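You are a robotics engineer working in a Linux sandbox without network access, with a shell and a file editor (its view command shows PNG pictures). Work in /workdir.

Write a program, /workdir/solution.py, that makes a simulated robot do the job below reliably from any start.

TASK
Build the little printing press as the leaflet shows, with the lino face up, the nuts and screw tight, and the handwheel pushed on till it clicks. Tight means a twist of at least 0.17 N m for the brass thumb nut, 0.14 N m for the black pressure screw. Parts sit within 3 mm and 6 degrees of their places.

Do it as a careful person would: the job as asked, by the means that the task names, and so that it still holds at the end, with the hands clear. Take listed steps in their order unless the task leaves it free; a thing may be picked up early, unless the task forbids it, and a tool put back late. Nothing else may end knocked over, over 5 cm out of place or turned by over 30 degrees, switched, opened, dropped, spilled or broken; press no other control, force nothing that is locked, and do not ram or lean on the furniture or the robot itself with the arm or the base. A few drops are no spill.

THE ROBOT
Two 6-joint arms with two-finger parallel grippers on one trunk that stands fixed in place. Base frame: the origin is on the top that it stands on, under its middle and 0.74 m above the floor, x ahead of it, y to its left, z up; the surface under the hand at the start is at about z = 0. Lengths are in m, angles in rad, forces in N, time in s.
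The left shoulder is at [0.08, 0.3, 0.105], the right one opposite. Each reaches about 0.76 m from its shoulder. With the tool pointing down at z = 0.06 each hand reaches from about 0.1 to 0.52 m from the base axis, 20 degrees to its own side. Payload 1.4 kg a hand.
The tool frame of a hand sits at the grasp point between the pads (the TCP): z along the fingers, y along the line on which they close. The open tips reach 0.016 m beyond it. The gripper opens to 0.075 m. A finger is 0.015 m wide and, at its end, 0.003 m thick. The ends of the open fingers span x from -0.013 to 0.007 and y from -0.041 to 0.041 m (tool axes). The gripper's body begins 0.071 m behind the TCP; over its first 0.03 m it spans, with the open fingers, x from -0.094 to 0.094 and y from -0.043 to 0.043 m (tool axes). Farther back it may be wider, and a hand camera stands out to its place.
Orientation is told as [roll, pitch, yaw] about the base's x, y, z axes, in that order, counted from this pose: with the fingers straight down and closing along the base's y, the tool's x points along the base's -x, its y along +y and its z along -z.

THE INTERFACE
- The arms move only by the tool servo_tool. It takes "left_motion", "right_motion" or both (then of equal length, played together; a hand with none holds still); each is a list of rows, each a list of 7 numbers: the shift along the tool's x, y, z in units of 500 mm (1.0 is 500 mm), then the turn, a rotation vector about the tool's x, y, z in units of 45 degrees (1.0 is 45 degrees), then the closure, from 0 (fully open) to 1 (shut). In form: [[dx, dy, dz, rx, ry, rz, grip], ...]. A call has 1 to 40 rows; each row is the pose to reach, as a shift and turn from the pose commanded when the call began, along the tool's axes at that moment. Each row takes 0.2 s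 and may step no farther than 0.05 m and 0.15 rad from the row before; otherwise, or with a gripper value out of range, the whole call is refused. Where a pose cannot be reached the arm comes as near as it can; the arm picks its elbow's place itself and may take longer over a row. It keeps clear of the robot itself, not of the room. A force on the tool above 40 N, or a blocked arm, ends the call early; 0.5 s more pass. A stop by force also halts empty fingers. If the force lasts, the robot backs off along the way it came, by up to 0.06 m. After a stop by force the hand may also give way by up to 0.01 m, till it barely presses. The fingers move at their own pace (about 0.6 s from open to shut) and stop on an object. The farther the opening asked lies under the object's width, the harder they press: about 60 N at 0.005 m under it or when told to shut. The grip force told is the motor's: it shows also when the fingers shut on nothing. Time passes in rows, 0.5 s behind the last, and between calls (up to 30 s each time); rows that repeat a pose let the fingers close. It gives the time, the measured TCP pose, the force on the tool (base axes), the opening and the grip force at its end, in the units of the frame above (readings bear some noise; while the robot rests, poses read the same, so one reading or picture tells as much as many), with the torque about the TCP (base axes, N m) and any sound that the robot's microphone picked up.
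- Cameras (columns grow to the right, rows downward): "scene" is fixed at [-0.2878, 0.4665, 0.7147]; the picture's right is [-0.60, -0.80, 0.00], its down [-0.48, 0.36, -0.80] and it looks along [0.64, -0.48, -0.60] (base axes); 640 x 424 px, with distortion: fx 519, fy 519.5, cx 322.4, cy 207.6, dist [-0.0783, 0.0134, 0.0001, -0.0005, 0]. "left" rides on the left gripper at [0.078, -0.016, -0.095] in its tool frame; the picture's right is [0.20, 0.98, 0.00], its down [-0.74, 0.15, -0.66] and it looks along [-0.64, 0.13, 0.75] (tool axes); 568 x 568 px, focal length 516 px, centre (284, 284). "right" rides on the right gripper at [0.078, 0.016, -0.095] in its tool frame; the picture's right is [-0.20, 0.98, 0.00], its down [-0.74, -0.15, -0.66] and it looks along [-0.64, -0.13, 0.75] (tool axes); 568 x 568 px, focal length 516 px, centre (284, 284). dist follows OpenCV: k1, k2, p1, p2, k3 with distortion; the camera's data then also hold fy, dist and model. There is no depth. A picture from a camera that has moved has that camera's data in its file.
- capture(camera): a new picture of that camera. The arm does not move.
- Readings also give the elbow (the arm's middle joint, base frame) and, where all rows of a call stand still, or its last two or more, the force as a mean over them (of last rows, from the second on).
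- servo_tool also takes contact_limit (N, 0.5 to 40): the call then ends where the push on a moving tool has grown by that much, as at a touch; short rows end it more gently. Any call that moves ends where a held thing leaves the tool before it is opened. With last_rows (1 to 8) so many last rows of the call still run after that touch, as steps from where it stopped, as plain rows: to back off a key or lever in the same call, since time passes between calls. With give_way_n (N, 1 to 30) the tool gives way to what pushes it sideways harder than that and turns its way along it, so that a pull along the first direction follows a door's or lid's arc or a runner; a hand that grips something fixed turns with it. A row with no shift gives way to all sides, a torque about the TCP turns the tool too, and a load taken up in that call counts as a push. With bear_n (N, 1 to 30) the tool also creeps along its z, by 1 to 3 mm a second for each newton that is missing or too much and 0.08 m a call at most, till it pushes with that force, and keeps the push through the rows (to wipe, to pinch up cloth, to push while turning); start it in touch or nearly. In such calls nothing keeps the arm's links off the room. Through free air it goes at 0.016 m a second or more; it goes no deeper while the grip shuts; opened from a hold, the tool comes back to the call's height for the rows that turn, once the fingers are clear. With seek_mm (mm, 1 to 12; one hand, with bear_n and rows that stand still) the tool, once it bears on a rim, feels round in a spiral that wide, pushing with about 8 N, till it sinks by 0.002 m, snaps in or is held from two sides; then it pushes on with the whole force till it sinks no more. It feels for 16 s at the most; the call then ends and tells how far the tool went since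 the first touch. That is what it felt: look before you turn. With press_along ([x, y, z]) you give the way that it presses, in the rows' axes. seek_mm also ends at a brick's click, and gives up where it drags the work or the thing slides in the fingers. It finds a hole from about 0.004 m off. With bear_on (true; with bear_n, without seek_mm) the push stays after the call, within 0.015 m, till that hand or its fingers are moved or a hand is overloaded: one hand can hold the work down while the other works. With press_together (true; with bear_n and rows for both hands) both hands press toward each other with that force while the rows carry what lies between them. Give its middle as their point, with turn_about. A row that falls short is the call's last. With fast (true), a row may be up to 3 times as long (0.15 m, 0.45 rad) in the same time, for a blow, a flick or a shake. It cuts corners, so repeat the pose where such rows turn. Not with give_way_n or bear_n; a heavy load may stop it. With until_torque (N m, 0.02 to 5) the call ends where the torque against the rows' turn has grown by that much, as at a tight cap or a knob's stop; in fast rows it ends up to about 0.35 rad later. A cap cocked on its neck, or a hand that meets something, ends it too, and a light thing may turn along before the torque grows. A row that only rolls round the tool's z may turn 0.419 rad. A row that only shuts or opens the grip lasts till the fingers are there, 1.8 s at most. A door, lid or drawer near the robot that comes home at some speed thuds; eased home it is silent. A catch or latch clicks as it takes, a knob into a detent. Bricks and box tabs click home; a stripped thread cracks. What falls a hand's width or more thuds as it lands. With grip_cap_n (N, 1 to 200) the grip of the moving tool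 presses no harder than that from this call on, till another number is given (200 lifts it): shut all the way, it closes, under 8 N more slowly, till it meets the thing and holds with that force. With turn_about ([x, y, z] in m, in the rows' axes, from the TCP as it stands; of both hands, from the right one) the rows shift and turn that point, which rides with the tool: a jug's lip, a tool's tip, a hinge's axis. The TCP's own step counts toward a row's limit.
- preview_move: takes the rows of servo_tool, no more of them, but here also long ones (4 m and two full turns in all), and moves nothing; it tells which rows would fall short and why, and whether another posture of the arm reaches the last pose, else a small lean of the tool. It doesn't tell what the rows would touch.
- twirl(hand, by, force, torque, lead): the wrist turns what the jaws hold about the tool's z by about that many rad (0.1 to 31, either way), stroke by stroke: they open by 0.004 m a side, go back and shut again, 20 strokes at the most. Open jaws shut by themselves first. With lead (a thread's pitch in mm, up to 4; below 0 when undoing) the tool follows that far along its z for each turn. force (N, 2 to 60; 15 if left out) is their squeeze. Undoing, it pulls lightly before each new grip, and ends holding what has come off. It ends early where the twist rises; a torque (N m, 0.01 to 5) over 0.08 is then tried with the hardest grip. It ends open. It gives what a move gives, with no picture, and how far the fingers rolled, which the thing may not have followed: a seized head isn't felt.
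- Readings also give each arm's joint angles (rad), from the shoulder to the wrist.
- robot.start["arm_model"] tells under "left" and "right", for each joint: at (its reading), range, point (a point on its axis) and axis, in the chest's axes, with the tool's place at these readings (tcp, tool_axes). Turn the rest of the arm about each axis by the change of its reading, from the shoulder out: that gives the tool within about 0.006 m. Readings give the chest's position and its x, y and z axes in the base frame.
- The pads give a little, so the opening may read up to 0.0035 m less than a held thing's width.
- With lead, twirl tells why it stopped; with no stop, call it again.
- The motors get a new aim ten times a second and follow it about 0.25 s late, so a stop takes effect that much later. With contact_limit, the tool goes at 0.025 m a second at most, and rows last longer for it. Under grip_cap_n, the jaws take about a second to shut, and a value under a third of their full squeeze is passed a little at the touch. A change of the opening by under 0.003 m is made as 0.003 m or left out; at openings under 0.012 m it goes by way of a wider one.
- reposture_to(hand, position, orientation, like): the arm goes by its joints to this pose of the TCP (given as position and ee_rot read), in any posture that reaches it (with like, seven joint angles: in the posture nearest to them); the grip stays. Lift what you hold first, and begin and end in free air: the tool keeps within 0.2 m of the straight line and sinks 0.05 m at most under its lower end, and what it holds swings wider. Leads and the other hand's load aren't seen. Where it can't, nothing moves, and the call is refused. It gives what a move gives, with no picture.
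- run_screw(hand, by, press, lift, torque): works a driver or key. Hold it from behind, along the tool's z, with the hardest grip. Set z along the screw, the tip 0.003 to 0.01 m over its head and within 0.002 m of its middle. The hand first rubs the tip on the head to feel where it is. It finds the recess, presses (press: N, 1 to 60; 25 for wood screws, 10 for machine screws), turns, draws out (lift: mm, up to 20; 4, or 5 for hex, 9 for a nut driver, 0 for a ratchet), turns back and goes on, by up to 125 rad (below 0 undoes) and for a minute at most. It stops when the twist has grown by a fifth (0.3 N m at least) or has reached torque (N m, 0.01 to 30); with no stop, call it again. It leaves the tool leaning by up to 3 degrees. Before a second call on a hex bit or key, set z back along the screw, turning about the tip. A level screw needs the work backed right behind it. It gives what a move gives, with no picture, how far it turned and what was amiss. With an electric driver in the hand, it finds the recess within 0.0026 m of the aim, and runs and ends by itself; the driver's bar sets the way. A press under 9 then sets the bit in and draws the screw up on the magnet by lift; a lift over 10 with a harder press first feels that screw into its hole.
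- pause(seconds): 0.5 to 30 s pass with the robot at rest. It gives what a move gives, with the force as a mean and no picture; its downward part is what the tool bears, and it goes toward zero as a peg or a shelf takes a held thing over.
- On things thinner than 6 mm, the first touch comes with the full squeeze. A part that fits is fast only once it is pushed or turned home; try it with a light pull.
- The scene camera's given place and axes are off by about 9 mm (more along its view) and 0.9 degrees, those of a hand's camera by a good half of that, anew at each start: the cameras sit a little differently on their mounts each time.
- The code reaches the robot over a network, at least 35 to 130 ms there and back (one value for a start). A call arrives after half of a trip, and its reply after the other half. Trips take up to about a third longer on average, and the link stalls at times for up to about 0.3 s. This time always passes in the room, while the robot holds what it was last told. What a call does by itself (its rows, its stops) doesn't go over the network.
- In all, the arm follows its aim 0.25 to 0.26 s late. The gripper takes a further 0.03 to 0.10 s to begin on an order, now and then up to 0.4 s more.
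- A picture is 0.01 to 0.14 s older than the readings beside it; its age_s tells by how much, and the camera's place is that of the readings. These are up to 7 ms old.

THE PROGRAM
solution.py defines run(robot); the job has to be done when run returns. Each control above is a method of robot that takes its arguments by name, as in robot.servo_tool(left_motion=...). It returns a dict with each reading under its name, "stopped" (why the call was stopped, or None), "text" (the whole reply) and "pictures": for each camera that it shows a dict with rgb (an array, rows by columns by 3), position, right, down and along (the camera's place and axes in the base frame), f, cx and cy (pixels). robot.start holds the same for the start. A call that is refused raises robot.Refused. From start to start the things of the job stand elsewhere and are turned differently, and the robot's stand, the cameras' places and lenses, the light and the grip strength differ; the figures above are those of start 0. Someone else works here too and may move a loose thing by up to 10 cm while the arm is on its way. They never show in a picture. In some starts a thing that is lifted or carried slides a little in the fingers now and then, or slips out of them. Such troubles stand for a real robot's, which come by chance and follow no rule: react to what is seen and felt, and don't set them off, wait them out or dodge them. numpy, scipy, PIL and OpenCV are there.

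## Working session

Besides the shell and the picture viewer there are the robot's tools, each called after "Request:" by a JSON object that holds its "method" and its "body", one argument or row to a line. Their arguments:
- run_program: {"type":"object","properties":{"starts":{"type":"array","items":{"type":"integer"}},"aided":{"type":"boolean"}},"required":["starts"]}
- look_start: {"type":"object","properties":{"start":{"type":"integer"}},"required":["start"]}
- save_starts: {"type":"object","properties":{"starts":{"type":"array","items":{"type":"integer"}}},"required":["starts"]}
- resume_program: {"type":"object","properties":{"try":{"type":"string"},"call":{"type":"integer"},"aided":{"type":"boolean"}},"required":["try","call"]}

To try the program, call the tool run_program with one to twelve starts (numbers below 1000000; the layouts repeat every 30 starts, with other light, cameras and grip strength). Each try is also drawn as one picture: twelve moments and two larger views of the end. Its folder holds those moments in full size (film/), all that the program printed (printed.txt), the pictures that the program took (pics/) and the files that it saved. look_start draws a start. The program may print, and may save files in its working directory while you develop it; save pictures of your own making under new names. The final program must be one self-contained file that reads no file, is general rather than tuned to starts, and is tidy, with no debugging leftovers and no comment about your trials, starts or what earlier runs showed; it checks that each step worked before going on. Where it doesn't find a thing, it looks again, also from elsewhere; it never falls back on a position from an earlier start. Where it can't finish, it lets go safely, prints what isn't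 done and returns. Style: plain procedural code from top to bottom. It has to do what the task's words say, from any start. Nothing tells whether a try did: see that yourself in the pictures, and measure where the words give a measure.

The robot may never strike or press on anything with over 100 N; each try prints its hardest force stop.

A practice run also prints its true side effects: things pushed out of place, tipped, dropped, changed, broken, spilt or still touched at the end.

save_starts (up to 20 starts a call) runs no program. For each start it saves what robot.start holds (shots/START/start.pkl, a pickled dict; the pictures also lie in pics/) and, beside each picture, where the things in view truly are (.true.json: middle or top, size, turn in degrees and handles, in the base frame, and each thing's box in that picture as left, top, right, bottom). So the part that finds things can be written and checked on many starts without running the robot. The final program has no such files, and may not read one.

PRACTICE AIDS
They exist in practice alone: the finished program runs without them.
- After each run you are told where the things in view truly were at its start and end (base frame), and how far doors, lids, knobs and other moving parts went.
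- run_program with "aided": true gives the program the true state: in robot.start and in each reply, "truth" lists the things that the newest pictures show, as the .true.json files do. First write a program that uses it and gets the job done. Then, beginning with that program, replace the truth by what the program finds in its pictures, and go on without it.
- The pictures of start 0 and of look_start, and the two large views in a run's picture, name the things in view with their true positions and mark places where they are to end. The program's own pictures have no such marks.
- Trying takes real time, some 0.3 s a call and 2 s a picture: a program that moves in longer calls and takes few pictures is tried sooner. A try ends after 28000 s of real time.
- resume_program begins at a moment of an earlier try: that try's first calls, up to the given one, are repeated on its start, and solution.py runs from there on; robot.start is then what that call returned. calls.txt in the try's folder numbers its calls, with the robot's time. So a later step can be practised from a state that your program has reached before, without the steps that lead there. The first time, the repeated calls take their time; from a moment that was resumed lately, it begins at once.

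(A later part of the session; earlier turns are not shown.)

```bash
cd /workdir; cat src/h_planning.py src/k_job.py src/z_run.py src/j_wheel.py src/j_screwing.py
```

```text
# ---------------------------------------------------------------- choosing grasps
# The hand comes and goes straight from above, so a map of heights tells where it has room.

MAP_CORNER, MAP_SIZE = np.array([-0.2, -0.9]), np.array([1000, 1800])
HOVER = 0.045


def height_map(things):
    """The top of the highest thing over each square millimetre."""
    heights = np.zeros(MAP_SIZE, np.float32)
    for thing in things:
        for solid, planes in zip(thing.shape.solids, np.split(thing.shape.planes, thing.shape.first[1:])):
            corners = (apply(thing.pose, solid)[:, :2] - MAP_CORNER) / MM
            low, high = (np.clip(end, 0, MAP_SIZE).astype(int) for end in (corners.min(0), corners.max(0) + 2))
            patch = np.s_[low[0]:high[0], low[1]:high[1]]
            normals = planes[:, :3] @ thing.pose[:3, :3].T
            rise = np.where(np.abs(normals[:, 2]) < 1e-6, 1e-6, normals[:, 2])
            cells = np.moveaxis(np.mgrid[patch], 0, 2) * MM + MAP_CORNER
            levels = (normals @ thing.pose[:3, 3] - planes[:, 3] - cells @ normals[:, :2].T) / rise
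            top = levels[..., rise > 0].min(2)
            heights[patch] = np.maximum(heights[patch], top * (top > levels[..., rise < 0].max(2)))
    return heights


def widened(heights, radius):
    return cv2.dilate(heights, cv2.getStructuringElement(cv2.MORPH_ELLIPSE, (2 * radius + 1,) * 2))


def headroom(heights, points):
    """How far the lowest of some points is above the map."""
    cells = ((points[..., :2] - MAP_CORNER) / MM + 0.5).astype(int).clip(0, MAP_SIZE - 1)
    return (points[..., 2] - heights[cells[..., 0], cells[..., 1]]).min(-1)


def maps_around(part, tight, roomy, resting=False):
    """Maps of all but a part, widened by the room that the hand needs and by the room that it likes."""
    heights = height_map(obstacles(part))
    sink = headroom(heights, apply(part.pose, part.shape.hull_points)) if resting else 0
    heights += np.clip(sink, -0.006, 0.005) * (sink < 0.005)
    return widened(heights, tight), widened(heights, roomy)


def reach_costs(arm, tools, shifts):
    """The strain of the worst posture that the tools have at these shifts."""
    costs, partner = np.zeros(tools.shape[:-2]), other(arm)
    for shift in shifts:
        open_ = np.isfinite(costs)
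        joints = joints_for(arm, moved(shift) @ tools[open_])
        if partner.held:
            joints[~(ball_gap(balls(arm, joints), RADII, balls(partner, partner.joints), RADII) > 0.03)] = np.nan
        costs[open_] = np.maximum(costs[open_], strain(arm, joints, 0.02 if arm.held else 0.06))
    return costs


def way_out(tool):
    """The steepest way up along the faces that the fingers close on."""
    return unit(Z - tool[2, 1] * tool[:3, 1])


def grasp_costs(arm, kind, grasps, pose, maps, shifts, drop=0, releasing=False):
    """For each twin and grasp on a part at a pose: a cost, and how far above the pose the hand has to stop."""
    tools = (pose @ kind.twins)[:, None] @ grasps.poses
    slants, stops = np.abs(tools[..., :3, 1] @ unit(shifts[0])), np.zeros(tools.shape[:2])
    costs = np.where((tools[..., 2, 2] < 0.2) & (slants < (0.2 if releasing else 0.6)), 0.4 * (1 + tools[..., 2, 2]) + 2 * slants, np.inf)
    costs[np.isfinite(costs)] += reach_costs(arm, tools[np.isfinite(costs)], shifts)
    for failure in world.failures:
        costs += 2 * np.exp(-np.sum(((tools - failure) / [0.7, 0.7, 0.7, 0.03]) ** 2, axis=(2, 3)))
    for t, g in zip(*np.nonzero(np.isfinite(costs))):
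        opening = min(grasps.widths[g] + 7, 75) if releasing else grasps.openings[g]
        points = apply(tools[t, g].astype(np.float32), hand_points(arm.side, int(grasps.widths[g]), int(opening)))
        if slants[t, g] > 0.1:
            points = np.vstack([points, points + 0.02 * way_out(tools[t, g])])
        stops[t, g] = max(0, MM - headroom(maps[0], points))
        squeeze = np.clip(2 * MM - stops[t, g] - headroom(maps[1], points), 0, 0.008)
        costs[t, g] += np.inf if stops[t, g] > drop else 80 * stops[t, g] + 150 * squeeze
    return costs, stops


def grasps_of(kind):
    """The grasps on a kind in which the pads have enough to hold and the rest of the hand keeps off."""
    if kind.grasps is None:
        pad = box(np.arange(-12, 6.5), [0], np.arange(-8, 16)) * MM
        pad = pad[depth(fingers_shape(0), pad + MM * Y) < 0]
        rows = []
        for closing, width, middles in kind.grips:
            for middle, turn, reach, sign in itertools.product(middles, np.arange(0, 360, 7.5), (13, 9, 2), (1, -1)[:2 - kind.round]):
                ahead = rigid(closing * np.radians(turn))[:3, :3] @ np.roll(closing, 1)
                pose = from_axes(np.cross(sign * closing, ahead), sign * closing, ahead, np.multiply(middle, MM)) @ moved((MM, 0, -reach * MM))
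                area = min((depth(kind.shape, apply(pose, pad + side * (width / 2 - 1) * MM * Y)) < 0).sum() for side in (1, -1))
                lever = length(np.multiply(middle, MM) - kind.shape.centre)
                if area > 24 and gap(hand_shape(1, width + 7), pose, kind.shape, HERE) > 1.5 * MM:
                    cost = 40 / area + 100 * lever * (1 + kind.weight) / np.sqrt(area) + 0.3 * (reach > 9) + 0.6 * (width < 12)
                    rows.append((pose, width, min(75, np.ptp(kind.shape.corners @ closing) / MM + 12), cost))
        kind.grasps = Record(**dict(zip(("poses", "widths", "openings", "costs"), map(np.array, zip(*rows)))))
    return kind.grasps


def fitted(name):
    return next((part for part in world.parts if part.state == "fitted" and part.kind.name == name), None)


def base_of(step):
    return fitted(step.base) or world.frame


def base_pose(step):
    """The frame's pose as the part that a step builds on has it."""
    base = base_of(step)
    return base.pose if base is world.frame else base.pose @ invert(base.step.seat)


def way_of(step):
    return world.frame.pose[:3, :3] @ step.way


def seat_costs(arm, part, grasps, step):
    """For each twin and grasp: the cost of setting a part in, and how far above its seat it is let go. A held one gets some slack."""
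    shifts, slack = [way_of(step) * (step.gates[0] + 0.005), np.zeros(3)], bool(arm.held)
    maps = [heights + (step.room - 2) * (1 - 0.3 * slack) * MM for heights in maps_around(part, step.room - slack, 2 * step.room)]
    costs, stops = grasp_costs(arm, part.kind, grasps, base_pose(step) @ step.entry, maps, shifts, step.drop + 2 * MM * slack, True)
    return np.where(arm.side * step.way[1] < 0, np.inf, costs), stops


def free_spots(part, count):
    """Places on the board with room round them, spread over what the arms reach."""
    taken = height_map(obstacles(part)) > BOARD_TOP + 0.004
    room = cv2.distanceTransform((~taken).astype(np.uint8), cv2.DIST_L2, 3) * MM
    inset = part.shape.radius / MM
    spots = apply(world.fixtures[1].pose, box(np.arange(inset - 165, 100, 10), np.arange(-300, 301, 10), [0]) * MM)
    cells = ((spots[:, :2] - MAP_CORNER) / MM).astype(int)
    space = np.minimum(room[cells[:, 0], cells[:, 1]] - part.shape.radius, length(spots[:, :2] - middle_of(world.frame)[:2]) - 0.11)
    chosen = []
    for aim in np.linspace(-0.15, 0.2, count):
        worth = space.clip(None, 0.04) - 0.15 * length(spots[:, :2] - (0.25, aim)) - (space < 0.012)
        chosen.append(spots[worth.argmax()])
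    return np.unique(chosen, axis=0)


def table_costs(arm, kind, grasps, poses):
    """For each pose on the open table and each grasp: a rough cost of the best twin."""
    costs = np.full((len(poses), len(kind.twins), len(grasps.poses)), np.inf)
    corners = np.array([hand_shape(arm.side, int(opening)).corners for opening in grasps.openings])
    for k, pose in enumerate(poses):
        tools = (pose @ kind.twins)[:, None] @ grasps.poses
        lowest = np.einsum("tgd,gnd->tgn", tools[..., 2, :3], corners).min(2) + tools[..., 2, 3]
        fine = (tools[..., 2, 2] < -0.2) & (np.abs(tools[..., 2, 1]) < 0.2) & (lowest > BOARD_TOP + 0.5 * MM)
        costs[k][fine] = reach_costs(arm, tools[fine], [HOVER * Z, 0 * Z]) + 0.8 * (1 + tools[fine][:, 2, 2])
    return costs.min(1)


def table_poses(part):
    """Steady poses in which a part can be put down."""
    kind = part.kind
    ups = {"screw": [X], "nut": [Z, -Z, X], "handwheel": [Y, -Y]}.get(kind.name, kind.ups)
    return np.array([moved(spot) @ pose for spot in free_spots(part, 3) for pose in rest_poses(kind, ups, 30)])


def shifted_poses(part):
    """Poses on free spots of the board in which a part lies the same way up as now."""
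    level = resting(part.shape, part.pose[2, :3])
    return np.array([moved(spot) @ turn @ level for spot in free_spots(part, 5) for turn in spin(2, np.arange(12) * PI / 6)])


def regrasp_costs(part, picks, seats, toll):
    """Poses to put a part down in, and for each of them, each arm and each grasp the cost of going on that way."""
    kind, grasps = part.kind, grasps_of(part.kind)
    poses, maps = table_poses(part), maps_around(part, 2, 8)
    table = np.stack([table_costs(arm, kind, grasps, poses) for arm in world.arms], axis=1)
    checked = set()
    while True:
        onward = seats
        for _ in range(4):
            values = (table + grasps.costs + onward).min((1, 2)) + toll
            through = table + values[:, None, None]
            onward = np.minimum(seats, through.min(0))
        first = (through + picks).min((1, 2)).argmin()
        second = (through + table[first] + grasps.costs).min((1, 2)).argmin()
        if {first, second} <= checked or len(checked) > 24:
            return poses, through
        for k in {first, second} - checked:
            checked.add(k)
            table[k] = [grasp_costs(arm, kind, grasps, poses[k], maps, [HOVER * Z, 0 * Z], MM)[0].min(0) for arm in world.arms]


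def plan(part, step, toll):
    """The arm and grasp to take a part with, and the poses to put it down in, best first, if it cannot go straight in.

    toll is the cost of putting it down and taking it anew. Where no grasp leads on, the part is only moved into the open."""
    kind, grasps = part.kind, grasps_of(part.kind)
    maps = maps_around(part, 2, 8, True)
    picks, stops = np.swapaxes([grasp_costs(arm, kind, grasps, part.pose, maps, [HOVER * Z, 0 * Z], 8 * MM) for arm in world.arms], 0, 1)
    picks += grasps.costs + 400 * stops
    deep = np.where(stops > 3 * MM, np.inf, picks)
    onward = seats = np.array([seat_costs(arm, part, grasps, step)[0].min(0) for arm in world.arms])
    if not (deep.min(1) + seats).min() < (seats + grasps.costs).min() + toll + 1:
        poses, through = regrasp_costs(part, deep.min(1), seats, toll)
        onward = np.minimum(seats, through.min(0))
    totals = deep + onward[:, None]
    stuck = not np.isfinite(totals.min())
    if not np.isfinite(picks.min()):
        doubt(part)
        raise Trouble("there is no way to take the %s" % kind.name)
    a, t, g = np.unravel_index((picks if stuck else totals).argmin(), totals.shape)
    pose = invert(part.pose) @ moved(stops[a, t, g] * Z) @ part.pose @ kind.twins[t] @ grasps.poses[g]
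    grasp = Record(pose=pose, width=grasps.widths[g], opening=grasps.openings[g], cost=totals.min())
    if stuck:
        return world.arms[a], grasp, list(shifted_poses(part))
    if onward[a, g] == seats[a, g]:
        return world.arms[a], grasp, []
    return world.arms[a], grasp, [poses[k] for k in np.argsort(through[:, a, g])[:12] if np.isfinite(through[k, a, g])]


# ---------------------------------------------------------------- the job

def empty_hands():
    for arm in world.arms:
        if arm.held:
            put_down(arm, table_poses(arm.held))


def settle(part, step):
    """Brings a part that was set in all the way home."""
    tight = not step.twist
    for attempt in range(6):
        if check_place(part, step, step.seat if attempt else step.entry) and tight and (attempt or step.direct):
            return
        shift, turn = offset_from(part, base_pose(step) @ step.seat)
        if length(turn) > 0.3 or length(shift[:2]) > (4 * MM if step.twist else 25 * MM):
            break
        if step.twist:
            tight = screw_down(part, step)
        else:
            push_home(part, step)
    part.state, part.credit = "loose", 2
    raise Trouble("the %s does not sit in its place" % step.name)


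def fit_part(step):
    """Does one step of the leaflet."""
    part = None
    for attempt in range(14):
        try:
            empty_hands()
            if not part or part.state != "set":
                part = find(world.kinds[step.name])
                arm, grasp, downs = plan(part, step, 2.5 + attempt)
                pick(arm, part, grasp)
                if downs:
                    put_down(arm, downs)
                    continue
                set_in(arm, step)
            if step.name != "handwheel":
                settle(part, step)
            part.state, part.step = "fitted", step
            return map_ground()
        except FAULTS as trouble:
            print(trouble)
    raise Trouble("the %s could not be fitted" % step.name)


def keep_bed_home():
    """Pushes the bed back where later work has slid it along. Tells whether it is at its place."""
    bed, lino = fitted("bed"), fitted("lino")
    for attempt in range(4):
        before = bed.pose
        try:
            if attempt:
                push_home(bed, bed.step)
            if check_place(bed, bed.step, bed.step.seat):
                return True
        except FAULTS as trouble:
            print(trouble)
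        finally:
            lino.pose = bed.pose @ invert(before) @ lino.pose
    return False


def begin(robot):
    """Finds the press frame, and calibrates both arms with it."""
    world.robot, world.kinds, world.chance = robot, make_kinds(), np.random.default_rng(0)
    world.arms = [make_arm(robot.start, name) for name in ("left", "right")]
    world.fixtures, world.parts, world.failures, world.mistakes, world.margin = [], [], [], [], 0.035
    take(robot.start)
    for arm in world.arms:
        arm.aim, arm.sample = arm.joints, make_view(robot.start["pictures"][arm.name], HERE)
        find_fingers(arm, [arm.sample])
    find_frame()
    for arm in world.arms:
        calibrate(arm)
    world.margin, world.unseen, world.looker = 0.012, promise(CELLS), None
    map_ground()


def clear_away():
    """Puts down what is still held, and draws both hands back."""
    manages(empty_hands)
    for arm in world.arms:
        manages(park, arm)


def run(robot):
    undone = ["fit the " + step.name for step in STEPS]
    try:
        begin(robot)
        survey()
        for step in STEPS:
            fit_part(step)
            undone.pop(0)
            if step.name == "lino":
                keep_bed_home()
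        if not keep_bed_home():
            undone.append("bring the bed back to its place")
    except FAULTS as trouble:
        print(trouble)
    clear_away()
    print("Not done: " + ", ".join(undone) if undone else "The press is built.")


# ---------------------------------------------------------------- pushing the handwheel on

def bear(arm, tool, point, force):
    """Holds a pose with the commands so far ahead that the hand pushes on one of its points with a force."""
    aim = postures_for(arm, [tool])[0] + arm.droop + lead_for(arm, point, force)
    send(arm, spaced(arm, arm.aim, aim, 0.004, 0.03) + [aim] * 2)


def steady_press(way):
    """Bears down on the bridge with the free hand's fingertips, leaning against a push. Gives that hand's arm."""
    way = unit(-Z - 0.42 * way)
    arm, tool = poking_pose(fitted("bridge"), apply(world.frame.pose, np.array([4, 42, 131.9]) * MM), way, 0)
    bring_tips(arm, tool, way)
    bear(arm, tool, TIP_CORNERS.mean(0), 4 * way)
    bear(arm, tool_of(arm), TIP_CORNERS.mean(0), 27 * way)
    return arm


def push_on(arm, way):
    """Pushes the held handwheel along its shaft ever harder till it clicks. Tells whether it did."""
    hub, start = invert(arm.held.grasp)[:3, 3], tool_of(arm)

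    def push(force):
        bear(arm, raised(start, (tool_of(arm) - start)[:3, 3] @ way, way), hub, force * way)

    helper = steady_press(way)
    try:
        for force in range(6, 37, 3):
            push(force)
            if world.clicked:
                break
        push(0)
    finally:
        relax(helper)
        withdraw(helper, HOVER)
    return world.clicked


# ---------------------------------------------------------------- screwing down
# The wrist cannot hold the hand upright over the press, so the hand leans and swings round the part's axis.

TIP_CORNERS = fingers_shape(0).corners[fingers_shape(0).corners[:, 2] > 0.015]
KNURLS = {"nut": (22, 5.5), "screw": (30, 35)}
SWING = np.radians(7.5)


def turning_pose(part, step):
    """The arm, its pose on the part's base point and the angle for the longest easy stroke."""
    width, height = KNURLS[step.name]
    heights, best = widened(height_map(obstacles(part)), 4), (np.inf,)
    seat = base_pose(step)[:3, :3] @ step.seat[:3, 3] + base_pose(step)[:3, 3]
    for arm, lean in itertools.product(world.arms, np.radians(np.arange(-60, 61, 5))):
        tool = rigid(lean * Y) @ TOOL_DOWN
        ends = apply(tool, TIP_CORNERS) * (X + Z)
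        tools = spin(2, -SWING * np.arange(48)) @ moved(height * MM * Z - ends[ends[:, 2].argmin()]) @ tool
        costs = reach_costs(arm, moved(seat) @ tools, [0 * Z, (part.pose[2, 3] - seat[2] + 0.012) * Z])
        fine = np.isfinite(costs)
        costs[fine] += 99 * (headroom(heights, apply_all(moved(seat) @ tools[fine], hand_points(arm.side, width, width + 24))) < 3 * MM)
        worst = np.maximum.accumulate([np.roll(costs, -k) for k in range(21)])[4:] + 40 / np.arange(4, 21)[:, None] + abs(lean)
        count, first = np.unravel_index(worst.argmin(), worst.shape)
        best = min(best, (worst.min(), arm, tools[first], (count + 4) * SWING), key=lambda choice: choice[0])
    if best[0] > 50:
        raise Trouble("the hands have no room to turn the %s" % step.name)
    return best[1:]


def swung(tool, point, angles, shift):
    """A pose turned clockwise about the upright through a point, and shifted in step with the turn."""
    return [moved(shift * (k + 1) / len(angles)) @ turned_about(point, -angle * Z) @ tool for k, angle in enumerate(angles)]


def screw_down(part, step):
    """Turns a part down its thread stroke by stroke: lightly till it resists, then slowly and firmly till it is tight."""
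    arm, grasp, span = turning_pose(part, step)
    width = KNURLS[step.name][0]
    park(other(arm))
    set_fingers(arm, (width + 24) * MM)
    travel(arm, joints_for(arm, moved(part.pose[:3, 3] + 0.012 * Z) @ grasp))
    drift, stops, turned = np.zeros(3), 0, 0
    try:
        while turned < 12 * 2 * PI:
            if not refit(snap(arm), part, (3, 3, 3, 0.3, 0.3, 0.3) if turned == 0 else (0.5, 0.5, 1, 0.3, 0.3, 0.3)) and turned == 0:
                raise Trouble("the %s is not seen between the fingers" % step.name)
            point = part.pose[:3, 3]
            glide(arm, moved(point) @ grasp)
            set_fingers(arm, 0, 60 if stops else 18)
            if abs(arm.opening / MM + 1 - width) > 3:
                raise Trouble("the fingers did not close well on the %s" % step.name)
            start, droop = tool_of(arm), arm.droop
            angles = np.linspace(0, span / 2, 25)[1:] if stops else np.linspace(0, span, int(span / 0.11) + 2)[1:]
            path = swung(start, point, angles, drift * angles[-1] / span - 2 * MM * Z)
            follow(arm, postures_for(arm, path), until_torque=step.twist + 0.12 if stops else 0.14)
            stopped, angle = "torque" in (world.reading["stopped"] or ""), -twist(tool_of(arm) @ invert(start))[5]
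            log('stroke',stops,stopped,'%.2f'%angle,'h %.1f'%((point-(base_pose(step)@step.seat)[:3,3])[2]*1000),(tool_of(arm) - turned_about(point, -angle * Z) @ start)[:3, 3]*1000,*ft(arm))
            if angle > 0.8 * span:
                drift = (drift + (tool_of(arm) - turned_about(point, -angle * Z) @ start)[:3, 3] * (X + Y)) / 2
            arm.droop = droop
            relax(arm)
            set_fingers(arm, (width + 24) * MM)
            stops, turned = (stops + 1 if stops < 2 or angle < 0.4 else 2) * stopped, turned + max(angle, 0.3)
            if stops == 3:
                return True
            follow(arm, postures_for(arm, swung(raised(start, 4 * MM), point, np.arange(max(angle, 0.1), 0, -0.11), 0 * Z)))
    finally:
        set_fingers(arm, (width + 24) * MM)
        withdraw(arm, 0.04)
    return False
```

```bash
cd /workdir; cat src/i_handling.py
```

```text
# ---------------------------------------------------------------- taking and putting down

IN_HAND = np.array([2, 0.5, 2, 1, 4, 1])
ON_FRAME = (1, 1, 0.3, 0.2, 0.2, 0.7)


def raised(pose, height, way=Z):
    return moved(height * way) @ pose


def tool_of(arm):
    return tool_at(arm, arm.joints)


def withdraw(arm, height, way=Z):
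    """Draws the hand straight back, as far as the arm allows."""
    lifts = np.array([raised(tool_of(arm), lift, way) for lift in np.linspace(0, max(height, MM), 12)])
    joints = joints_for(arm, lifts)
    worth = np.isfinite(strain(arm, joints, 0)) + np.linspace(1, 1.5, len(lifts))
    follow(arm, line_to(arm, lifts[(worth * (joint_room(arm, joints) > 0).all(1)).argmax()]))


def stray(part, pose):
    """How far a part's corners lie from where they would at a pose, or at any that looks the same."""
    corners = part.shape.cloud
    return length(apply_all(pose @ part.kind.twins, corners) - apply(part.pose, corners)).max(1).min()


def nearest_twin(kind, pose, like):
    """The pose that looks the same as pose and is turned most like another."""
    twins = pose @ kind.twins
    twin = twins[np.sum(twins[:, :3, :3] * like[:3, :3], axis=(1, 2)).argmax()]
    if kind.round:
        old, new = like[:3, :3] @ kind.axis, twin[:3, :3] @ kind.axis
        twin[:3, :3] = (rigid(unit(np.cross(old, new)) * angle_between(old, new)) @ like)[:3, :3]
    return twin


def refit(view, part, spread):
    """Fits a part anew near its known pose. Tells whether it shows there."""
    known = part.pose
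    score, share = best_fit(view, part, [known], spread, 18 + 3 * spread[0])
    seen = score > 0.66 and share > 0.25 and (tint_score(view, part, scenery()) > 0.3 or score > 0.8)
    part.pose = nearest_twin(part.kind, part.pose, known) if seen else known
    return seen


def hand_tie(view, part, spread):
    return tie(view, invert(view.arm.eye), part, part.grasp, spread)


def fit_held(view, slack=1):
    """Finds how the part sits in the fingers of the hand that took a picture. Gives the fit's score."""
    part, fits = view.arm.held, []
    tool = view.pose @ invert(view.arm.eye)
    strays = world.chance.normal(size=(40, 6)) * IN_HAND * slack * np.repeat([MM, PI / 180], 3)
    poses = np.array([tool @ untwist(step) @ invert(part.grasp) for step in strays])
    for part.pose in [tool @ invert(part.grasp)] + [pose for _, pose in slide(view, part.shape, poses, 4, 1)[:3]]:
        adjust([part], [(view, part)], [hand_tie(view, part, IN_HAND * slack)], scenery(), np.geomspace(5, 1, 8))
        fits.append((fit_score(view, part, scenery())[0], part.pose))
        if fits[-1][0] > 0.85:
            break
    score, pose = max(fits, key=lambda fit: fit[0])
    part.pose = nearest_twin(part.kind, pose, tool @ invert(part.grasp))
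    part.grasp = invert(part.pose) @ tool
    return score


def pick(arm, part, grasp):
    """Takes a part. The hand's camera leads the fingers round it."""
    park(other(arm))
    set_fingers(arm, grasp.opening * MM)
    way = way_out(part.pose @ grasp.pose)
    world.failures.append(part.pose @ grasp.pose)
    travel(arm, joints_for(arm, raised(part.pose @ grasp.pose, HOVER, way)))
    try:
        for height, spread in ((HOVER / 2, (10, 10, 5, 4, 4, 6)), (0, (2, 2, 2, 2, 2, 2))):
            known, view = part.pose, snap(arm)
            if share_in_sight(view, part) > 0.3 and not refit(view, part, spread) or stray(part, known) > 0.02:
                raise Trouble("the %s is not where it was seen" % part.kind.name)
            short = glide(arm, raised(part.pose @ grasp.pose, height, way), height > 0) @ way
        if short > 4 * MM:
            raise Trouble("the fingers do not get round the %s" % part.kind.name)
        part.grasp, part.width = invert(part.pose) @ tool_of(arm), grasp.width
        set_fingers(arm, 0)
        if abs(arm.opening / MM + 1 - grasp.width) > 3:
            set_fingers(arm, grasp.opening * MM)
            raise Trouble("the fingers did not close well on the %s" % part.kind.name)
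        part.grasp[:3, 3] -= part.grasp[:3, 1] * ((part.grasp[:3, 3] - grasp.pose[:3, 3]) @ part.grasp[:3, 1])
        arm.held, part.state, part.spare_poses = part, "held", shifted_poses(part)
    finally:
        withdraw(arm, HOVER, Z if arm.held else way)
    fit_held(snap(arm))
    world.failures.pop()


def let_go(arm, state):
    relax(arm)
    part, arm.held = arm.held, None
    part.state = state
    set_fingers(arm, min(part.width + 7, 75) * MM)


def held_grasp(part):
    return Record(poses=part.grasp[None], widths=[part.width], openings=[part.width])


def put_down(arm, poses):
    """Puts the held part on the board, in the first of these poses that the hand has room for."""
    part = arm.held
    maps = maps_around(part, 2, 8)
    park(other(arm))
    for drop, pose in [*itertools.product((4 * MM, 12 * MM), poses), *itertools.product((4 * MM, 20 * MM, 50 * MM), part.spare_poses)]:
        costs, _ = grasp_costs(arm, part.kind, held_grasp(part), pose, maps, [HOVER * Z, drop * Z], drop, True)
        if np.isfinite(costs).any():
            tool = pose @ part.kind.twins[costs.argmin()] @ part.grasp
            if manages(travel, arm, joints_for(arm, raised(tool, HOVER))):
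                any(advance(arm, raised(tool, -6 * MM)) < drop + 0.01 for _ in range(3))
                let_go(arm, "loose")
                return withdraw(arm, HOVER)
            if not arm.held:
                return
    raise Trouble("there is no place to put the %s down" % part.kind.name)


# ---------------------------------------------------------------- setting parts in

def landmarks(view):
    """The frame, and those of its parts that show in a view."""
    return [world.frame] + [part for part in world.parts if part.state == "fitted" and share_in_sight(view, part) > 0.3]


def register(view):
    """Corrects a view's pose, and with it the arm's, by the press in it. Tells whether the press shows."""
    known, marks, fits = view.pose, landmarks(view), []
    belief = tie(ORIGIN, known, view, HERE, (4, 4, 4, 1, 1, 1))
    for shift in likely_shifts(view, marks, scenery(), 0.009) + [np.zeros(3)]:
        view.pose = moved(-shift) @ known
        adjust([view], [(view, mark) for mark in marks], [belief], scenery(), np.geomspace(5, 1, 8))
        scores, shares = np.transpose([fit_score(view, mark, scenery()) for mark in marks])
        fits.append((np.average(scores, weights=shares * [len(mark.shape.edges) for mark in marks] + 1e-6), view.pose))
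        if fits[-1][0] > 0.78:
            break
    score, pose = max(fits, key=lambda fit: fit[0])
    view.pose = pose if score > 0.64 else known
    view.score = score
    if score > 0.72 and not view.arm.held and min(length(sighting[0] - view.joints) for sighting in view.arm.sightings) > 0.15:
        note_sighting(view)
    move_view(view, view.pose)
    return score > 0.64


def move_view(view, pose):
    arm = view.arm
    view.pose, arm.offset = pose, pose @ invert(camera_at(arm, view.joints)) @ arm.offset
    if arm.held:
        arm.held.pose = tool_of(arm) @ invert(arm.held.grasp)


def watch(arm, path):
    """Brings the other hand's camera to where it sees the held part from the side, clear of the arm's path."""
    part, watcher = arm.held, other(arm)
    swept = balls(arm, path).reshape(-1, 3)
    own, last = (unit(camera_at(each, each.joints)[:3, 3] - middle_of(part)) for each in (arm, watcher))

    def dislike(joints, ways):
        room = ball_gap(balls(watcher, joints), RADII, swept, np.tile(RADII, len(path)))
        return np.where(room > 0.015, 4 * (ways @ own) ** 2 + 4 * (ways[:, 2] - 0.4) ** 2 + 2 * (ways @ last > 0.96), np.inf)

    set_fingers(watcher, FULL_OPENING)
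    return look_at(watcher, part, 0.19 + part.shape.radius / 2, 0.37, dislike)


def measure(own, side, base):
    """Finds a held part and its base in the frame, from the hand's own picture and the other's. Gives its score in both.

    The part hides much of the press from its own hand, so the side view also gets to say where that hand is."""
    arm, part = own.arm, own.arm.held
    views = [own, side] if side and register(side) else [own]
    modelled = own.pose
    register(own)
    fit_held(own)
    bases = without([base], [world.frame])
    ties = [tie(ORIGIN, view.pose, view, HERE, (1, 1, 3, 0.3, 0.3, 0.3)) for view in views[1:]] + [anchor(base, ON_FRAME) for base in bases]
    free, fits, held = [own, part] + views[1:] + bases, [], invert(own.pose) @ part.pose
    known = [item.pose for item in free]
    starts = [(own.pose, part.pose, 1)]
    if len(views) > 1:
        depths = np.array([raised(part.pose, off, unit(middle_of(part) - own.pose[:3, 3])) for off in np.arange(-14, 15, 2) * MM])
        starts += [(own.pose, pose, 1) for _, pose in slide(side, part.shape, depths, 6, 1)[:2]]
        part.pose = modelled @ held
        shifts = [0 * Z] + likely_shifts(side, [part], scenery(), 0.012)[:2]
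        starts += [(moved(shift) @ modelled, moved(shift) @ part.pose, 2) for shift in shifts]
    for eye, start, slack in starts:
        for item, pose in zip(free, [eye, start] + known[2:]):
            item.pose = pose
        beliefs = [tie(ORIGIN, eye, own, HERE, (slack, slack, 3, 0.3, 0.3, 0.3)), hand_tie(own, part, IN_HAND)]
        adjust(free, list(itertools.product(views, [part, world.frame] + bases)), ties + beliefs, scenery(), np.geomspace(5, 1, 8))
        scores = [fit_score(view, part, scenery())[0] for view in views]
        fits.append((sum(scores) + 0.5 * fit_score(own, world.frame, scenery())[0] - 0.04 * bool(fits), scores, [item.pose for item in free]))
        if scores[-1] > 0.82:
            break
    _, scores, poses = max(fits, key=lambda fit: fit[0])
    for item, pose in zip(free, poses):
        item.pose = pose
    tool = own.pose @ invert(arm.eye)
    part.grasp = invert(nearest_twin(part.kind, part.pose, tool @ invert(part.grasp))) @ tool
    for view in views:
        move_view(view, view.pose)
    return scores[0], sum(scores[1:])


def line_up(arm, step, entry, gate, tolerance):
    """Brings the held part to a gate before its place, till both cameras see it in line."""
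    part, watcher, seen = arm.held, other(arm), True
    for attempt in range(8):
        glide(arm, raised(base_pose(step) @ entry, gate, way_of(step)) @ part.grasp)
        if seen and shows(watcher, part):
            side = snap(watcher)
        else:
            side = watch(arm, line_to(arm, base_pose(step) @ entry @ part.grasp, 0.03))
        own_score, side_score = measure(snap(arm), side, base_of(step))
        seen = side_score > 0.6 or attempt > 2 and own_score > 0.72
        misses = apply(part.pose, part.shape.cloud) - apply(base_pose(step) @ entry, part.shape.cloud)
        if seen and length(np.cross(misses, way_of(step))).max() < tolerance * (1 + 0.2 * attempt):
            return
    raise Trouble("the %s cannot be lined up" % part.kind.name)


def tap_in(arm, step, tool):
    """Taps on the rim with the held part, each time at the likeliest spot that is left, and turns it a little where it jams.

    Gives the pose with which it goes in."""
    way, hub = way_of(step), invert(arm.held.grasp)[:3, 3]
    across = world.frame.pose[:3, :3] @ np.diag(step.narrow) @ world.frame.pose[:3, :3].T
    spots = world.chance.normal(0, 1.5 * MM, (400, 3)) @ across
    chances, drift = np.exp(-0.5 * (length(spots) / (1.2 * MM)) ** 2), np.zeros(3)
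    for _ in range(5):
        spot = spots[chances.argmax()]
        glide(arm, raised(moved(spot - drift) @ tool, step.gates[-1], way))
        for force, turn in ((1.8, 0), (4, 0), (4, 1), (4, -1)):
            turned = turned_about(apply(tool, hub), turn * way * 0.6 * MM / arm.held.shape.high[:2].max()) @ tool
            glide(arm, raised(moved(spot - drift) @ turned, step.rim - 1.5 * MM, way), False, lead_for(arm, hub, -force * way))
            miss = apply(tool_of(arm), hub) - apply(tool, hub)
            landed = miss @ across
            log('tap', force, turn, spot * 1000, miss * 1000)
            if length(landed) > 4.5 * MM:
                return None
            if miss @ way < max(step.rim - 4.5 * MM, step.guided):
                return moved(landed / 2) @ turned
            if force == 4 and (step.twist or miss @ way > step.rim - MM):
                break
        drift += 0.4 * (landed - spot)
        chances *= 1 - 0.6 * np.exp(-(length(spots - landed) / MM) ** 2)
    return None


def lower_in(arm, step, tool, stop):
    """Brings the held part from its last gate toward a pose, up to stop before it. Tells whether it got far enough."""
    way, hub = way_of(step), invert(arm.held.grasp)[:3, 3]
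    tool = tap_in(arm, step, tool) if step.rim else tool
    if tool is None:
        return False
    goal = raised(tool, stop, way)
    if (tool_of(arm) - goal)[:3, 3] @ way < 8 * MM or advance(arm, goal) < 5 * MM:
        glide(arm, goal, False, lead_for(arm, hub, -1.5 * way) * bool(step.twist))
    log('sunk', (apply(tool_of(arm), hub) - apply(tool, hub)) * 1000)
    return (apply(tool_of(arm), hub) - apply(tool, hub)) @ way < step.guided


def set_in(arm, step):
    """Carries the held part to its place, sets it in and lets go."""
    part, way = arm.held, way_of(step)
    costs, stops = seat_costs(arm, part, held_grasp(part), step)
    if not np.isfinite(costs.min()):
        raise Trouble("the %s does not sit well in the fingers" % part.kind.name)
    entry, stop = step.entry @ part.kind.twins[costs.argmin()], stops.ravel()[costs.argmin()] - MM

    def tool_out(height):
        return raised(base_pose(step) @ entry, height, way) @ part.grasp

    def still_out():
        return (tool_of(arm) - tool_out(0))[:3, 3] @ way

    park(other(arm))
    world.failures.append(tool_out(0))
    travel(arm, joints_for(arm, tool_out(step.gates[0] + 0.005)))
    try:
        line_up(arm, step, entry, step.gates[0], 3 * MM)
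        for _ in range(4):
            line_up(arm, step, entry, step.gates[-1], 1.7 * MM)
            world.clicked = False
            if lower_in(arm, step, tool_out(0), stop) and (step.name != "handwheel" or push_on(arm, -way)):
                world.failures.pop()
                return let_go(arm, "set")
        raise Trouble("the %s does not go in" % part.kind.name)
    finally:
        withdraw(arm, step.gates[0] + 0.005 - still_out(), way)


def shows(arm, thing):
    view = foreseen(arm, arm.joints)
    return length(view.pose[:3, 3] - middle_of(thing)) < 0.4 and share_in_sight(view, thing) > 0.35


def offset_from(part, place):
    """The shift of a part's middle from a place, and the way that its top leans, both in the axes of the place."""
    relative = invert(nearest_twin(part.kind, place, part.pose)) @ part.pose
    turn = place[:3, :3].T @ nearest_twin(part.kind, place, part.pose)[:3, :3]
    return turn @ (apply(relative, part.shape.centre) - part.shape.centre), turn @ twist(relative)[3:]


def is_at(part, place):
    shift, turn = offset_from(part, place)
    return length(shift) < 2.2 * MM and abs(shift[2]) < 1.5 * MM and length(turn) < np.radians(4)


def check_place(part, step, place):
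    """Looks at a part and its base, and once more from elsewhere if the part seems off. Tells whether it is at a place."""
    bases = without([base_of(step)], [world.frame])
    guesses = [base_pose(step) @ place, nearest_twin(part.kind, part.pose, base_pose(step) @ place)]
    part.pose, tried, views = guesses[0], [np.zeros(3)], []
    for attempt, arm in enumerate(sorted(world.arms, key=lambda arm: (not shows(arm, part), -arm.opening)) * 2):
        before = part.pose
        if attempt == 0 and shows(arm, part):
            view = snap(arm)
        else:
            park(other(arm))
            set_fingers(arm, FULL_OPENING)
            view = look_at(arm, part, 0.19 + part.shape.radius / 2, 0.33, lambda joints, ways: 2 * (ways @ np.array(tried).T).max(1))
        tried.append(unit(camera_at(arm, arm.joints)[:3, 3] - middle_of(part)))
        score, share = best_fit(view, part, guesses, (2, 2, 4, 2, 2, 2)) if view and register(view) else (0, 0)
        if score > 0.7 and share > 0.25:
            beliefs = [anchor(part, [0.5] * 6, nearest_twin(part.kind, guesses[0], part.pose))] + [anchor(base, ON_FRAME) for base in bases]
            adjust([part] + bases, list(itertools.product(views + [view], [part] + bases)), beliefs, scenery(), (5, 4, 3, 2, 1.5, 1, 1))
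            score = fit_score(view, part, scenery())[0] + 0.4 * tint_score(view, part, scenery())
        if score < 0.7 or share < 0.25:
            part.pose = before
            continue
        views.append(view)
        part.pose = nearest_twin(part.kind, part.pose, guesses[0])
        if is_at(part, base_pose(step) @ place) or len(views) > 1:
            break
    if not views:
        if part.state != "fitted":
            forget(part)
        raise Trouble("the %s is not seen in its place" % part.kind.name)
    return is_at(part, base_pose(step) @ place)


def poking_pose(part, point, way, distance):
    """An arm and a pose in which its shut fingertips touch a point of a part, with room to push on."""
    before, after = (widened(height_map(obstacles(apart)), 1) for apart in (None, part))
    tips = fingers_shape(0).corners[fingers_shape(0).corners[:, 2] > 0.015]
    yaw, pitch, roll = world.chance.uniform(-1, 1, (3, 4000)) * [[PI], [1.2], [0.6]]
    tools = spin(2, yaw) @ spin(1, pitch) @ spin(0, roll) @ TOOL_DOWN
    ends = apply_all(tools, tips - tips.mean(0))
    tools[:, :3, 3] = point - tools[:, :3, :3] @ tips.mean(0) - way * (ends @ way).max(1)[:, None]
    arms = [arm for arm in world.arms if not arm.held]
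    costs = np.array([reach_costs(arm, tools, [HOVER * Z - 0.006 * way, distance * way]) for arm in arms]) - 2 * tools[:, :3, 2] @ way
    for a, k in zip(*np.unravel_index(np.argsort(costs, axis=None)[:np.isfinite(costs).sum()], costs.shape)):
        points = apply(tools[k], hand_points(arms[a].side, 0, 0))
        if min(headroom(before, points - 0.006 * way), headroom(after, points + distance * way)) > 1.5 * MM:
            return arms[a], tools[k]
    raise Trouble("the fingertips do not get at the %s" % part.kind.name)


def bring_tips(arm, tool, way):
    """Brings the shut fingertips to just before a pose in which they touch something."""
    park(other(arm))
    set_fingers(arm, 0)
    travel(arm, joints_for(arm, raised(tool, HOVER * Z - 0.006 * way, 1)))
    for height in (HOVER / 3, 0):
        register(snap(arm))
        glide(arm, raised(tool, height * Z - 0.006 * way, 1))
    register(snap(arm))


def push_home(part, step):
    """Pushes a part that stands off its place along one axis. A flat one is slid toward its lower side."""
    seat = base_pose(step) @ step.seat
    part.pose = nearest_twin(part.kind, part.pose, seat)
    shift, turn = offset_from(part, seat)
    if step.name in ("bed", "lino"):
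        shift = (shift + 0.03 * np.cross(Z, turn)) * (X + Y)
    back = np.sign(shift) * (np.abs(shift) == np.abs(shift).max())
    way = -seat[:3, :3] @ back
    face = part.shape.centre + back * (part.shape.high - part.shape.centre)
    path = apply(seat, face) - apply(part.pose, face)
    distance = max(path @ way, 0) + (1.2 * MM if step.name == "lino" else 0.2 * MM)
    arm, tool = poking_pose(part, apply(part.pose, face) + (path - way * (path @ way)) / 3, way, distance)
    bring_tips(arm, tool, way)
    glide(arm, raised(tool, distance, way), False)
    withdraw(arm, 0.012, -way)
    withdraw(arm, HOVER + 0.03)
    part.pose = moved(distance * way) @ part.pose
```

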